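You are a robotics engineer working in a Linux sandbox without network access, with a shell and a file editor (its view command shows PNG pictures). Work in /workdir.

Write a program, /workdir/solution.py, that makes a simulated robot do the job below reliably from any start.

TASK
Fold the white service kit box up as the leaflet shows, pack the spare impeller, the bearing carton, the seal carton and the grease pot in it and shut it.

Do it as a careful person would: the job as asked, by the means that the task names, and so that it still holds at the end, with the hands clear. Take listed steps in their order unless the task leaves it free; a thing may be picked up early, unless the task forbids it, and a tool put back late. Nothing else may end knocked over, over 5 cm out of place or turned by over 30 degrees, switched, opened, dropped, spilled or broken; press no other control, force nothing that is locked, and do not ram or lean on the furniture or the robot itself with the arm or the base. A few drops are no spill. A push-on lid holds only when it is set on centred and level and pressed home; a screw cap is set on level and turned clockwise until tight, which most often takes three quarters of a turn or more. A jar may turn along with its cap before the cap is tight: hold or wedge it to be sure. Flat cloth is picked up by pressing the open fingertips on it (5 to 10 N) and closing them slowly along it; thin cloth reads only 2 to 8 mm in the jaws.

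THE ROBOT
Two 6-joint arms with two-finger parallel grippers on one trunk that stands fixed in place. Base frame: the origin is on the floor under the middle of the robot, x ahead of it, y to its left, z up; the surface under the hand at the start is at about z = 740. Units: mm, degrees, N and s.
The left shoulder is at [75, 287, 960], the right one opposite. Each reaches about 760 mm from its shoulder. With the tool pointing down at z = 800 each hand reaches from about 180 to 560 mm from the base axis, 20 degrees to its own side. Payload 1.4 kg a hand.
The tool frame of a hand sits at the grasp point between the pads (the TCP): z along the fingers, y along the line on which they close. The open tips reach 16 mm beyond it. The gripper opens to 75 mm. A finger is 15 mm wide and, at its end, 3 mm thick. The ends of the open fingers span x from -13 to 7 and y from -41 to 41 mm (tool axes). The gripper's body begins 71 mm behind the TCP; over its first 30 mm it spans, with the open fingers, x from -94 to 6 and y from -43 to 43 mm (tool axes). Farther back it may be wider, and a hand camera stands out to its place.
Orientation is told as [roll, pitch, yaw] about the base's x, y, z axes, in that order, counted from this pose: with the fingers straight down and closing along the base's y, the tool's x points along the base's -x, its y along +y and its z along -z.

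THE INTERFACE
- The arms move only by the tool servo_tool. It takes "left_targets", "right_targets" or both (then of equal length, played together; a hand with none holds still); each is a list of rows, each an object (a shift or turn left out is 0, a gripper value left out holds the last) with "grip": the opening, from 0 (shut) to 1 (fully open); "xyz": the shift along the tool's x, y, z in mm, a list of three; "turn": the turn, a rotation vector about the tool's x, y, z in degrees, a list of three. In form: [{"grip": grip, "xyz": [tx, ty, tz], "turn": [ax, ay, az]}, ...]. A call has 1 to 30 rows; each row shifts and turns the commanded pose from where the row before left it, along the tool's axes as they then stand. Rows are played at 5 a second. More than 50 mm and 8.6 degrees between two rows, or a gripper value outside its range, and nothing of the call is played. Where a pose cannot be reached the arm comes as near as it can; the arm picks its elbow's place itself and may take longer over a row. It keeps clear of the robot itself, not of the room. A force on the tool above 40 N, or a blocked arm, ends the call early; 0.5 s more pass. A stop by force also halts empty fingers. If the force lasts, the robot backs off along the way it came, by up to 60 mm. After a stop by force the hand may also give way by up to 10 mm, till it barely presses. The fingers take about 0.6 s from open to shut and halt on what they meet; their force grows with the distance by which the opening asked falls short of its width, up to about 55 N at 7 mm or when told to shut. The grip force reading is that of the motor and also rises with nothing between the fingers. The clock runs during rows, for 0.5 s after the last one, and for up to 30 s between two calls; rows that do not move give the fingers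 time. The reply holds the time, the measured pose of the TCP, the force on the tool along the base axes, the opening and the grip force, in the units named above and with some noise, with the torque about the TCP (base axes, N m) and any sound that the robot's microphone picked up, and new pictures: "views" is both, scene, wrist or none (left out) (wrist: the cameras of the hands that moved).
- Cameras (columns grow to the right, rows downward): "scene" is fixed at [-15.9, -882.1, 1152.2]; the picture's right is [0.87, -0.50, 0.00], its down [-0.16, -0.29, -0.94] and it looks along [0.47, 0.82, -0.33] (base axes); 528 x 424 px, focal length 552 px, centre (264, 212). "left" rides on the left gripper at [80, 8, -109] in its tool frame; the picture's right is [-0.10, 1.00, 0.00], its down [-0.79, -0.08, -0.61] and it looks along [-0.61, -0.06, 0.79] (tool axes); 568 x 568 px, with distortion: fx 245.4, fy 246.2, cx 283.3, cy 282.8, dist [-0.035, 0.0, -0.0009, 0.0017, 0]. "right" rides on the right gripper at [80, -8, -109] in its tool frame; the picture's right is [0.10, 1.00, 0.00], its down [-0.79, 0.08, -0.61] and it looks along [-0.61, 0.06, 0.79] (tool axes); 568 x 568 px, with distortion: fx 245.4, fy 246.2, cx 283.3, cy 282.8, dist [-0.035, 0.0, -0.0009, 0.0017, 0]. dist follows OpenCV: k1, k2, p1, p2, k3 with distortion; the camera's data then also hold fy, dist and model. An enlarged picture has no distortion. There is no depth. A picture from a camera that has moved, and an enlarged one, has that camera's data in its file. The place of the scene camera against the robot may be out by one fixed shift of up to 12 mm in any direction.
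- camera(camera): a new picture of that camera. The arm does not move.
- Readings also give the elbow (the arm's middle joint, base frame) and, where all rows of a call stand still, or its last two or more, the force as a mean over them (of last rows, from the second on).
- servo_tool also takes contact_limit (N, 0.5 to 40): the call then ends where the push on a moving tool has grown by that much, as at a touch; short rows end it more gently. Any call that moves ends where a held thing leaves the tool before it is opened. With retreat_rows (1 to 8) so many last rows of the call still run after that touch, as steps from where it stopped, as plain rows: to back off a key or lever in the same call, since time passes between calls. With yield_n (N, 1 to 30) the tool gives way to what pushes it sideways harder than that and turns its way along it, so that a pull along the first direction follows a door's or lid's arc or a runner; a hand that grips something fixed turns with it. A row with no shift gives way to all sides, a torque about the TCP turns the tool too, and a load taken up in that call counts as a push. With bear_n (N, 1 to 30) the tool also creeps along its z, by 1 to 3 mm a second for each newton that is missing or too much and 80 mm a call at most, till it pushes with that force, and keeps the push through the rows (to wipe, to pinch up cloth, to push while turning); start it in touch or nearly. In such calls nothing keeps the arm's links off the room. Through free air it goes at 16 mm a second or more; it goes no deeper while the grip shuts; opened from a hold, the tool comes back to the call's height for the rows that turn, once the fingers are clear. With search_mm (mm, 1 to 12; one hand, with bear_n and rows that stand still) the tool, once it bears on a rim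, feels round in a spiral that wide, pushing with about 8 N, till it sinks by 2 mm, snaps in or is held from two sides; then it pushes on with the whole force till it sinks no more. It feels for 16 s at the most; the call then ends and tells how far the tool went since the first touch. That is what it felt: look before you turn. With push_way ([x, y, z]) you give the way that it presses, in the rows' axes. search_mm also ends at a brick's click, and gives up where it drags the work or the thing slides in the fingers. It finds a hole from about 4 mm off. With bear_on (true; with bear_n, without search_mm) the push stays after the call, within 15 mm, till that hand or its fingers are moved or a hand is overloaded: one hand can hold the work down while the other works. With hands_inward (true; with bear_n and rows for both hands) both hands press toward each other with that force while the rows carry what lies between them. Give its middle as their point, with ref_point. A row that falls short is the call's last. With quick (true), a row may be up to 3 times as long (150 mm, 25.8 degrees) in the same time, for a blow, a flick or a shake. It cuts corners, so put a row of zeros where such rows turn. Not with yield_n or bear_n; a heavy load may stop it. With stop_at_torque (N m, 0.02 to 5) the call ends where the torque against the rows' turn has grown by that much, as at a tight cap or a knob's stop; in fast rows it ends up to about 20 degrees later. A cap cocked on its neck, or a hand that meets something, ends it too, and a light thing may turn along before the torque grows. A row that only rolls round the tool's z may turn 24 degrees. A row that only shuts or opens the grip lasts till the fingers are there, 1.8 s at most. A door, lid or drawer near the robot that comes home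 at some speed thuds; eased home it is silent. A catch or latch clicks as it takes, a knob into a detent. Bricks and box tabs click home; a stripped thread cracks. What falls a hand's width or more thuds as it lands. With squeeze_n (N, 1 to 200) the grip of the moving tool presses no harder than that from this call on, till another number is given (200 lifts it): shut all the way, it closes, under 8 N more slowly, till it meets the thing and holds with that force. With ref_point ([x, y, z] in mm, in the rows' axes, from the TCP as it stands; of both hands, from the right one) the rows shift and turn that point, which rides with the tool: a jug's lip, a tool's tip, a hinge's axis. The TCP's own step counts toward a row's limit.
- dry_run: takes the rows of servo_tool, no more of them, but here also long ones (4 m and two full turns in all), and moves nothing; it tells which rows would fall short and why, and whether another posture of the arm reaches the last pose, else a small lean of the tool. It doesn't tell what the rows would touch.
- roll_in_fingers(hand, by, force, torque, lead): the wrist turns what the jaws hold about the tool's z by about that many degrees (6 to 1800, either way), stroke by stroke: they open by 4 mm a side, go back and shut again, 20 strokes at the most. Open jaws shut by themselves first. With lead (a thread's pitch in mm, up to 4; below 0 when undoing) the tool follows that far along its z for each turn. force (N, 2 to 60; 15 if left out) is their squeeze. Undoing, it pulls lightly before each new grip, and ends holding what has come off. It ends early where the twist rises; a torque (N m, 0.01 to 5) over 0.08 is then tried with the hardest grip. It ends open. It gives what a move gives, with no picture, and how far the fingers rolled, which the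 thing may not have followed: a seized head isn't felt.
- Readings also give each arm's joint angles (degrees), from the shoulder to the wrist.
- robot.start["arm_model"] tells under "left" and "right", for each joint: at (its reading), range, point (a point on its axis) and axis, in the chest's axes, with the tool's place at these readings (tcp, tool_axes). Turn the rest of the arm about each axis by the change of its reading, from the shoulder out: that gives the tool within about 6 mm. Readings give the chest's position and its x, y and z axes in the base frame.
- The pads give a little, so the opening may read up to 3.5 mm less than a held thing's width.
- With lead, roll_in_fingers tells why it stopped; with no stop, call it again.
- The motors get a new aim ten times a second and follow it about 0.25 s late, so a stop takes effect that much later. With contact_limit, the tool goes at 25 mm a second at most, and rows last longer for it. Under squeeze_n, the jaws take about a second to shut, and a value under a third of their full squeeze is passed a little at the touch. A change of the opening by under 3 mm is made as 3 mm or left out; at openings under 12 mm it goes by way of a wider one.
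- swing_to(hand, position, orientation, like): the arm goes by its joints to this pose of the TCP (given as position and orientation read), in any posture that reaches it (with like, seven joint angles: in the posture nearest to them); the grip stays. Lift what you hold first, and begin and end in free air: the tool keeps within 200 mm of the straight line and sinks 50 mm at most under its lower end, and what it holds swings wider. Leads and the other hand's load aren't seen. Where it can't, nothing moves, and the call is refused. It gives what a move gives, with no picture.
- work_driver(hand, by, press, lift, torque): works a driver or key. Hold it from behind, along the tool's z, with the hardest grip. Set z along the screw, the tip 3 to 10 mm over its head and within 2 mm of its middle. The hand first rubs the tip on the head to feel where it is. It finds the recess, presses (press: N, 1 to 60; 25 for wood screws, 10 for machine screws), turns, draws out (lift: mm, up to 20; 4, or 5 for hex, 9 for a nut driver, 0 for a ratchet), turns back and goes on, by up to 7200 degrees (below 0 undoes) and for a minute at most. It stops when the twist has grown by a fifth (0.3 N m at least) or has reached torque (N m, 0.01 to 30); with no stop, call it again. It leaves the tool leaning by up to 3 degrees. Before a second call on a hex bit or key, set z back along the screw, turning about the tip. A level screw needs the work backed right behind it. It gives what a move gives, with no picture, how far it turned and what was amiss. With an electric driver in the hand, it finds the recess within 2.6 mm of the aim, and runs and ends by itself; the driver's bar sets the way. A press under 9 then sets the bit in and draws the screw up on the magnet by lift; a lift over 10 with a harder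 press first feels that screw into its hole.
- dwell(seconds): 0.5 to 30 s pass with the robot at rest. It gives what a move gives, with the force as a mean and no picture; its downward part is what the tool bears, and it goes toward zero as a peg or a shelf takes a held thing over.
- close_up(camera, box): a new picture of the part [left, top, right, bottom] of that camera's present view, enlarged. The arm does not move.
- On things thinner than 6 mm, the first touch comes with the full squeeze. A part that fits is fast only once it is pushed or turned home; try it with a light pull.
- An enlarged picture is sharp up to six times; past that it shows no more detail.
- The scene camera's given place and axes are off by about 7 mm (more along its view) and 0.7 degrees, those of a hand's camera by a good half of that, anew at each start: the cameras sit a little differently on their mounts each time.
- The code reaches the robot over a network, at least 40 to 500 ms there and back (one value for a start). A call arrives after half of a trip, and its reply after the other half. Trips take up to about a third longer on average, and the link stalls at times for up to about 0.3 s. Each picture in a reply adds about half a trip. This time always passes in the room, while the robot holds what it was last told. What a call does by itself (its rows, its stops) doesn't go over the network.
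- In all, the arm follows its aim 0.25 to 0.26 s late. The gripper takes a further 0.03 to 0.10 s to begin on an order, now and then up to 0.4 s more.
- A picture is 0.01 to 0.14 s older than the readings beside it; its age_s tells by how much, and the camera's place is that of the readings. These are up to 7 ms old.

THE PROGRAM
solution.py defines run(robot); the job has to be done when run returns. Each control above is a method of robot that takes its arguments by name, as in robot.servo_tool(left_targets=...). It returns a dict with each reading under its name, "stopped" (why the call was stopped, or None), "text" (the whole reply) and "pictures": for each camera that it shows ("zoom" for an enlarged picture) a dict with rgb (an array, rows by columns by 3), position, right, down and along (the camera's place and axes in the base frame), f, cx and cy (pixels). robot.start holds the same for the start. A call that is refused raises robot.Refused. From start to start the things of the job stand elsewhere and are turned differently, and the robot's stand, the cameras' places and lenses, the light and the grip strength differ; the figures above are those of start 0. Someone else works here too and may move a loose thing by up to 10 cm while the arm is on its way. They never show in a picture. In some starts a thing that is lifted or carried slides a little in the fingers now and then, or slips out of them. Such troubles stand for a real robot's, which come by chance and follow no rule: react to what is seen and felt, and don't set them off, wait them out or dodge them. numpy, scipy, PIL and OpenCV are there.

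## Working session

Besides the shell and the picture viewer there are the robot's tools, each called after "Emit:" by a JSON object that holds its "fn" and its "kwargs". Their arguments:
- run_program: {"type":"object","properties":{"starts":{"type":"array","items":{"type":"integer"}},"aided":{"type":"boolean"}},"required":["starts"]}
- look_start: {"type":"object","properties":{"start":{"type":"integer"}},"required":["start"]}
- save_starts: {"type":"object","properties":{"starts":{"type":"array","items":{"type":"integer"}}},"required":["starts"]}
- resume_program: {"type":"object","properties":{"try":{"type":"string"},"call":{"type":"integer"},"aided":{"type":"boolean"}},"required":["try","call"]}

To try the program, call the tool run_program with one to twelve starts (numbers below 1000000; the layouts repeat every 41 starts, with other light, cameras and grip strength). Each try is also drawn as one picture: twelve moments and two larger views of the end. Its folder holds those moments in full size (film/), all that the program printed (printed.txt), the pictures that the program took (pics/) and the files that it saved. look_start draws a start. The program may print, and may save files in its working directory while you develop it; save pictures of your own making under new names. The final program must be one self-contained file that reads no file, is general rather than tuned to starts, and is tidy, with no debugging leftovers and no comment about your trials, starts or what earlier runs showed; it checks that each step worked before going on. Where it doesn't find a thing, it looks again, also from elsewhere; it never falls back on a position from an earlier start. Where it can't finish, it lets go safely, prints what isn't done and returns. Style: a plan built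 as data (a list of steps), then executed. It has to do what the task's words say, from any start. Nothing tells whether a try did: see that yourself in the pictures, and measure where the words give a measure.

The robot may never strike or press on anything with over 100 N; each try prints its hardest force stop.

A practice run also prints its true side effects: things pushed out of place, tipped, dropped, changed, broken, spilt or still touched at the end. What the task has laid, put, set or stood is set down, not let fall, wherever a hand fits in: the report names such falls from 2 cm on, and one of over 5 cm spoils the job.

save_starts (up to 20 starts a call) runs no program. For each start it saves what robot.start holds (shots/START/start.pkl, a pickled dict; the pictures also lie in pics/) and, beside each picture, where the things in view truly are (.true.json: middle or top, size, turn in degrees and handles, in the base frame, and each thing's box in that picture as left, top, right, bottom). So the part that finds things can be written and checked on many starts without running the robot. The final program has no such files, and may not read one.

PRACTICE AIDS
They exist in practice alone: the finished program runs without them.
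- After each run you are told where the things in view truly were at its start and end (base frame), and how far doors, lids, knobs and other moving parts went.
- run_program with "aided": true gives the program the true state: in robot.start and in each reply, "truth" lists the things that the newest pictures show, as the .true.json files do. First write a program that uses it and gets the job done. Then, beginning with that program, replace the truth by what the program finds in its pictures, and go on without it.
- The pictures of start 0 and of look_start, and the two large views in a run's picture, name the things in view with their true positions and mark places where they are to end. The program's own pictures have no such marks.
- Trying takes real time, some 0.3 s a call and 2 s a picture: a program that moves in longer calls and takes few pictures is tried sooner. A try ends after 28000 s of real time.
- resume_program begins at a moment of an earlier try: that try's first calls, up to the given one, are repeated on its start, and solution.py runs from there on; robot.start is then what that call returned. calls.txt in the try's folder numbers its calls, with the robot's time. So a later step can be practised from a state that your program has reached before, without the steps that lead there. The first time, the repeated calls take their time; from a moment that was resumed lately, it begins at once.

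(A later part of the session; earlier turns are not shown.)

```bash
cd /workdir; ls; ls src dev; wc src/* dev/dv.py
```

```text
dev
geo.py
pics
runs
shots
solution.py
src
start0
view
dev:
__pycache__
ba.pkl
ba.py
blk.py
build.py
c1.py
c2.py
c3.py
cal.py
cal2.pkl
cal2.py
cal3.py
cal4.py
cal5.py
cal6.py
ck
col.py
col2.pkl
col2.py
col3.py
core.py
dv.py
e1.py
e10.py
e11.py
e12.py
e13.py
e14.py
e15.py
e2.py
e3.py
e4.py
e5.py
e6.py
e7.py
e8.py
e9.py
ex.py
kin.py
lay.py
lg
lib.py
lp
ls
mont.py
off.py
old_crimp.py
old_p4.py
old_raise_back.py
old_sweep.py
plot.py
pp.py
raw.py
s1.py
s2.py
s3.py
t1.py
t10.py
t11.py
t12.py
t13.py
t14.py
t15.py
t16.py
t17.py
t18.py
t2.py
t3.py
t4.py
t5.py
t6.py
t7.py
t8.py
t9.py

src:
p1_geometry.py
p2_sight.py
p3_motion.py
p4_folding.py
  310  1950 13075 src/p1_geometry.py
  286  1887 14599 src/p2_sight.py
  392  2223 19631 src/p3_motion.py
  478  3277 25662 src/p4_folding.py
  188   772 11894 dev/dv.py
 1654 10109 84861 total
```

```bash
cd /workdir; cat solution.py; cat dev/ls; dev/ls | head -80
```

```text
import sys; sys.path.insert(0,'/workdir/dev')
from dv import *
def run(robot):
    rig=load(robot,'toshut')
    filming(rig,'shut_lid',lambda r:(0,0,70),55)
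    steps(rig,(shut_lid,)); rig.wait(20); cmp(rig); snap(rig,(0,0,70),55)
#!/bin/bash
/workdir/dev/lg $1 | grep -v -E " (drag|land|__exit__) " | sed -E 's/^([0-9]+) [a-z_<>]+ /\1 /; s/ r-?[0-9]+,-?[0-9]+,-?[0-9]+//' | cut -c1-130
  pair ('right', (0, -1, 0, -15), (25, 32, -0.3))
421 r@2,282,115 e2,0,-4 F-1,0,-1 w0/42 box398,23,741,170,0 WT=79 IW=100 FW=90 FL=86 LFE=90 LID=35 RS=90 LS=89 RW=88 LW=88
423 l@42,-107,93 e2,1,-1 F0,0,-1 w0/42 RBE=90
424 l@29,-83,63 e4,-1,-1 F-2,0,0 w0/42
425 l@27,-86,52 e2,-3,-2 F0,2,-5 w0/42
426 l@26,-85,52 e-1,0,0 F0,1,-11 w0/41
428 r@3,280,116 e3,-1,-3 F0,0,0 w0/42
430 r@2,251,100 e2,-1,-1 F0,0,-2 w0/42 BW=12
432 r@2,239,112 e2,-1,1 F2,-1,1 w0/42
434 r@1,188,148 e1,-4,5 F-1,-1,1 w0/42 LID=43 BW=25
436 r@2,135,163 e2,-5,6 F1,-1,1 w0/42 LID=51 BW=37
438 r@2,84,160 e2,-7,5 F-2,-2,1 w0/42 LID=60 BW=49
440 r@1,42,161 e1,-1,14 F-2,-7,-6 w0/42 box398,23,747,170,4 LID=63 LFE=91 BW=58 RBE=98
442 r@2,-17,189 e2,-18,64 F-2,-10,-17 w0/42 box400,29,772,170,21 RW=85 LW=86 BW=61 RBE=108
444 r@2,-50,191 e2,-31,99 F-2,-13,-24 w0/42 box403,34,783,171,29 WT=82 LID=61 FL=108 IW=97 LW=85 BW=64 RBE=114
446 r@0,-51,190 e0,0,0 F0,-4,-4 w0/42 FL=107 RW=84 LW=84 BW=66 RBE=118
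447 l@46,-139,112 e-4,2,1 F-1,0,2 w0/42 LID=59 FL=86 LBE=120
```

```bash
cd /workdir; cat src/p1_geometry.py
```

```text
import re
from dataclasses import dataclass, field, replace
from itertools import product

import cv2
import numpy as np
from scipy.ndimage import gaussian_filter, map_coordinates
from scipy.spatial.distance import cdist
from scipy.spatial.transform import Rotation

# --------------------------------------------------------------------------- geometry

X, Y, Z = np.eye(3)
HANDS = ("left", "right")
TABLE = 740.0
DOWN = np.diag([-1.0, 1.0, -1.0])       # tool axes at orientation [0, 0, 0]


class Trouble(Exception):
    """A step did not go as planned."""


def sind(a):
    return np.sin(np.radians(a))


def cosd(a):
    return np.cos(np.radians(a))


def atand(y, x):
    return np.degrees(np.arctan2(y, x))


def norm(v):
    return np.linalg.norm(v, axis=-1)


def unit(v):
    v = np.asarray(v, float)
    return v / (norm(v)[..., None] + 1e-12)


def cross(a, b):
    a, b = np.asarray(a, float), np.asarray(b, float)
    return a[..., [1, 2, 0]] * b[..., [2, 0, 1]] - a[..., [2, 0, 1]] * b[..., [1, 2, 0]]


def turn(axis, degrees):
    """Rotation matrix about a unit axis."""
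    x, y, z = axis
    c, s = cosd(degrees), sind(degrees)
    k = 1 - c
    return np.array([[c + x * x * k, x * y * k - z * s, x * z * k + y * s],
                     [y * x * k + z * s, c + y * y * k, y * z * k - x * s],
                     [z * x * k - y * s, z * y * k + x * s, c + z * z * k]])


def spin(vector):
    """Rotation matrix of a rotation vector in degrees."""
    return turn(unit(vector), norm(vector))


def rotvec(matrix):
    return Rotation.from_matrix(matrix).as_rotvec(degrees=True)


def tool_axes(along, toward):
    """Tool axes with z along `along` and x as near to `toward` as can be."""
    z = unit(along)
    x = unit(toward - z * (z @ toward))
    return np.c_[x, cross(z, x), z]


def segment_gaps(a, b):
    """Distances between the segments of a and those of b (each ... x 2 x 3)."""
    da, db, r = a[..., 1, :] - a[..., 0, :], b[..., 1, :] - b[..., 0, :], a[..., 0, :] - b[..., 0, :]
    aa, bb, ab = (da * da).sum(-1) + 1e-9, (db * db).sum(-1) + 1e-9, (da * db).sum(-1)
    ar, br = (da * r).sum(-1), (db * r).sum(-1)
    s = np.clip((ab * br - ar * bb) / (aa * bb - ab * ab + 1e-6), 0, 1)
    t = np.clip((ab * s + br) / bb, 0, 1)
    s = np.clip((ab * t - ar) / aa, 0, 1)
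    return norm(r + da * s[..., None] - db * t[..., None])


# --------------------------------------------------------------------------- the arms

LIMITS = np.array([[-148, 173], [-88, 118], [26, 175], [-88, 88], [2, 178], [-118, 118.0]])
WRIST_TO_TCP = np.array([44, 0, 166.3])
UPPER_ARM, FOREARM, FOREARM_BEND = 264.0, np.hypot(245, 60), atand(60, 245)
STIFFNESS = np.radians([80, 80, 80, 10, 10, 10.0])          # N m a degree
MOST_TORQUE = np.array([12, 12, 12, 3.3, 3.3, 3.3])         # N m, before an arm counts as blocked
MOST_LAG = 108.0                                            # mm, likewise
FLEX = np.array([0.08, 0.06, 0.06, 0.55, 0.55, 0.55])       # degrees a N m, beyond the motors
BACKLASH = np.array([0.19, 0.07, 0.0, 0.02, 0.09, 0.05])    # degrees
FULL_OPENING = 75.0
TIP = 16.0                                                  # the fingertips' z in the tool frame


def side_of(hand):
    return 1 if hand == "right" else -1


def shoulder(hand):
    return np.array([60, -300.0 * side_of(hand), 960])


def chain(hand, q):
    """TCP, tool axes, joint axes and points on them, for six joint angles."""
    s, base = side_of(hand), shoulder(hand)
    r1 = turn(Z, s * q[0])
    p2 = base + r1[:, 0] * 20
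    p3 = p2 + r1 @ turn(Y, q[1])[:, 2] * UPPER_ARM
    p4 = p3 + r1 @ turn(Y, q[1] + q[2] - 90) @ [245, 0, 60]
    r4 = r1 @ turn(Y, q[1] + q[2] + q[3] - 180)
    wrist = p4 - r4[:, 2] * 74
    r5 = r4 @ turn(X, -s * (q[4] - 90))
    axes = r5 @ turn(Z, -s * q[5]) @ DOWN
    joints = np.array([s * Z, r1[:, 1], r1[:, 1], r1[:, 1], -s * r4[:, 0], -s * r5[:, 2]])
    return wrist + axes @ WRIST_TO_TCP, axes, joints, np.array([base, p2, p3, p4, wrist, wrist])


def joints_for(hand, p, axes):
    """Joint angles for a tool pose; beyond the arm's length the elbow comes out straight."""
    s = side_of(hand)
    w = p - axes @ WRIST_TO_TCP - shoulder(hand)
    heading = atand(w[1], w[0])
    m = turn(Z, -heading) @ axes @ DOWN
    pitch = atand(m[0, 2], m[2, 2])
    r, z = np.hypot(w[0], w[1]) - 20 + 74 * sind(pitch), w[2] + 74 * cosd(pitch)
    c = (r * r + z * z - UPPER_ARM ** 2 - FOREARM ** 2) / (2 * UPPER_ARM * FOREARM)
    bend = np.degrees(np.arccos(np.clip(c, -1, 1)))
    q2 = atand(r, z) - atand(FOREARM * sind(bend), UPPER_ARM + FOREARM * cosd(bend))
    q3 = bend + FOREARM_BEND
    roll = np.degrees(np.arcsin(np.clip(m[1, 2], -1, 1)))
    return np.array([s * heading, q2, q3, pitch - q2 - q3 + 180, 90 + s * roll,
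                     -s * atand(m[1, 0], m[1, 1])])


def joint_room(q):
    return min((q - LIMITS[:, 0]).min(), (LIMITS[:, 1] - q).min())


def weight_torque(links):
    """The torque of the arm's own weight at each joint, N m."""
    _, axes, joints, at = links
    centres = np.array([(at[1] + at[2]) / 2, (at[2] + at[3]) / 2, (at[3] + at[4]) / 2,
                        at[4] + axes @ [0, 0, 20], at[4] + axes @ [8, 0, 85]])
    borne = np.triu(np.ones((6, 5)), -1) * [1.5, 1.0, 0.45, 0.4, 0.7] * 9.8e-3
    levers = borne @ centres - borne.sum(1)[:, None] * at
    return (cross(levers, -Z) * joints).sum(1)


def friction(links):
    """How far each joint trails its command in motion, and its resting bias, in degrees."""
    reach = np.hypot(*(links[3][4] - links[3][0])[:2])
    return np.array([0.3, 0.3 + reach / 330, 1.0, 1.0, 1.05, 1.1]), np.array([0, 0.05, 0.4, -0.1, 0.1, 0])


def arm_capsules(hand, q, opening):
    """The arm as segments with radii: two fingers of four segments each, then hand and links."""
    p, axes, joints, at = chain(hand, q)
    parts = []
    for s in (-1, 1):
        y = s * opening / 2
        parts += [[(3, y + s * 2, 14), (0, y + s * 7, -45), 4], [(-3, y + s * 2, 14), (-36, y + s * 4, -17), 3],
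                  [(-36, y + s * 4, -17), (-88, y + s * 6, -42), 6], [(-8, y + s * 4, -5), (-25, y + s * 9, -45), 7]]
    parts += [[(-5, -42, -68), (-5, 42, -68), 12], [(-45, -42, -68), (-45, 42, -68), 12],
              [(-84, -42, -62), (-84, 42, -62), 10], [(-46, 0, -110), (-43, 0, -180), 30],
              [(0, 0, -105), (86, 0, -118), 8], [(86, -8, -116), (86, 8, -116), 14]]
    segments = np.array([part[:2] for part in parts], float) @ axes.T + p
    out, up = -side_of(hand) * joints[4], unit(at[3] - at[4])
    links = [[at[4] + 68 * out - 10 * up, at[4] + 68 * out + 27 * up], [at[3], at[3]], [at[3], at[2]], [at[2], at[1]]]
    return np.concatenate([segments, links]), np.array([part[2] for part in parts] + [31, 48, 26, 32.0])


def body_room(segments, radii):
    """Clearance from the robot's own platform and trunk."""
    x, y, z = segments[:-2].T
    platform = np.hypot(np.maximum(x - 172, 0), np.maximum(z - 868, 0))
    shoulders = np.hypot(x - 70, abs(y) - 300) - 62
    return (np.min([platform, shoulders, x - 105], 0) - radii[:-2]).min()


def arm_room(a, b):
    """Clearance between two sets of capsules."""
    (middle_a, size_a), (middle_b, size_b) = ((s.mean(1), norm(s[:, 1] - s[:, 0]) / 2 + r) for s, r in (a, b))
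    apart = cdist(middle_a, middle_b)
    near = apart - size_a[:, None] - size_b <= (apart - a[1][:, None] - b[1]).min() + 1e-6
    i, k = np.nonzero(near)
    return (segment_gaps(a[0][i], b[0][k]) - a[1][i] - b[1][k]).min()


def beads(segments, radii):
    """Capsules as rows of balls."""
    shares = np.linspace(0, 1, 5)[:, None, None]
    return (segments[:, 0] + (segments[:, 1] - segments[:, 0]) * shares).reshape(-1, 3), np.tile(radii, 5)


def leaflet_room(points):
    """Distance from the space at the far side of the table in which the leaflet stands."""
    ahead = 0.9 * (575 + 0.45 * (points[:, 2] - TABLE) - points[:, 0])
    return np.maximum(np.maximum(ahead, points[:, 2] - 1020), abs(points[:, 1]) - 380)


# --------------------------------------------------------------------------- the box

CARD = 3.0


@dataclass
class Panel:
    """A panel of the flat blank: u to the box's right, v toward the lid, from the base's middle."""
    name: str
    parent: str
    outline: list           # the first two points lie on the crease
    creases: tuple = (0,)   # the outline's sides that are creases; the others are cut

    def __post_init__(self):
        self.outline = np.array(self.outline, float)
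        flat = np.c_[self.outline, np.full(len(self.outline), CARD / 2)]
        self.hinge = (flat[0] + flat[1]) / 2
        along, inward = unit(flat[1] - flat[0]), flat.mean(0) - self.hinge
        self.out = unit(inward - along * (inward @ along))
        self.axis = cross(self.out, Z)
        sides = np.roll(flat, -1, 0) - flat
        self.normals = unit(cross(sides, Z)) * np.sign(cross(sides[0], inward)[2])
        self.corners = flat
        self.width = ((flat - self.hinge) @ self.out).max()


def both_ways(half):
    """A whole outline from its right half, which begins on the crease."""
    return [(-half[0][0], half[0][1])] + half + [(-u, v) for u, v in half[:0:-1]]


def make_panels():
    panels = [
        Panel("base", None, both_ways([(96.5, -86.6), (96.5, 86.5)]), (0, 1, 2, 3)),
        Panel("front wall", "base", both_ways([(96.5, -86.6), (96.5, -137.7)]), (0, 2)),
        Panel("wall top", "front wall", both_ways([(94.5, -137.7), (94, -144.5)]), (0, 2)),
        Panel("inner wall", "wall top", both_ways([(94, -144.5), (90.8, -192.8)])),
        Panel("back wall", "base", both_ways([(96.5, 86.5), (96.5, 137.5)]), (0, 2)),
        Panel("lid", "back wall", both_ways([(92, 137.5), (92, 300.4)]), (0, 1, 2, 3)),
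        Panel("flap", "lid", both_ways([(86.7, 300.4), (75.1, 343)]))]
    wing = [(92, 299.5), (92, 143), (99.7, 145.5), (108.1, 151.1), (116.9, 160.4), (125.1, 173.4),
            (134.2, 190.6), (134.1, 283.5)]
    ear = [(145.4, 83), (98.7, 83), (98.7, 142.2), (135.7, 142.2), (145.4, 122)]
    for name, s in (("right", 1), ("left", -1)):
        panels += [
            Panel(name + " side", "base", np.array([(96.5, -83), (96.5, 83), (147.4, 83), (147.4, -83)]) * [s, 1], (0, 1, 3)),
            Panel(name + " front ear", name + " side", np.array(ear) * [s, -1]),
            Panel(name + " back ear", name + " side", np.array(ear) * [s, 1]),
            Panel(name + " wing", "lid", np.array(wing) * [s, 1])]
    return panels


PANELS = make_panels()
INDEX = {panel.name: i for i, panel in enumerate(PANELS)}
PANEL = {panel.name: panel for panel in PANELS}
RIM_NORMALS = np.array([np.resize(panel.normals, (8, 3)).T for panel in PANELS])
RIM_LEVELS = np.array([np.resize((panel.corners * panel.normals).sum(1), 8) for panel in PANELS])


class Box:
    """The box with its place on the table (x, y, yaw), its creases' angles and the panel on which it lies."""

    def __init__(self, place, angles, lying="base"):
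        self.place, self.angles = np.array(place, float), np.array(angles, float)
        self.axes = turn(Z, place[2])
        self.origin = np.array([place[0], place[1], TABLE])
        turns, shifts = [self.axes], [self.origin]
        for panel, angle in zip(PANELS[1:], self.angles[1:]):
            i, fold = INDEX[panel.parent], turn(panel.axis, angle)
            turns.append(turns[i] @ fold)
            shifts.append(shifts[i] + turns[i] @ (panel.hinge - fold @ panel.hinge))
        level = self.axes @ turns[INDEX[lying]].T
        self.turns, self.shifts = level @ turns, self.origin + (shifts - shifts[INDEX[lying]]) @ level.T

    def angle(self, name):
        return self.angles[INDEX[name]]

    def folded(self, angles):
        changed = [angles.get(panel.name, angle) for panel, angle in zip(PANELS, self.angles)]
        return Box(angles.get("place", self.place), changed, angles.get("lying", "base"))

    def point(self, uvz, panel="base"):
        i = INDEX[panel]
        return np.asarray(uvz, float) @ self.turns[i].T + self.shifts[i]

    def way(self, uvz, panel="base"):
        return self.turns[INDEX[panel]] @ np.asarray(uvz, float)

    def local(self, point):
        return (point - self.origin) @ self.axes

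    def beyond_rims(self, local):
        """How far points given in each panel's own frame lie outside its outline."""
        return (local @ RIM_NORMALS - RIM_LEVELS[:, None]).max(2)

    def first_hit(self, eye, points):
        """For each ray from the eye, where it meets a panel: 1 is at the point, inf is never."""
        start, ray = (eye - self.shifts)[:, None] @ self.turns, (points - eye) @ self.turns
        t = (CARD / 2 - start[..., 2]) / np.where(abs(ray[..., 2]) < 1e-6, 1e-6, ray[..., 2])
        return np.where((self.beyond_rims(start + ray * t[..., None]) <= 0) & (t > 0), t, np.inf).min(0)

    def distances(self, points):
        """Distance of each point from each panel."""
        local = (points - self.shifts[:, None]) @ self.turns
        return np.hypot(np.maximum(self.beyond_rims(local), 0), local[..., 2] - CARD / 2) - CARD / 2
```

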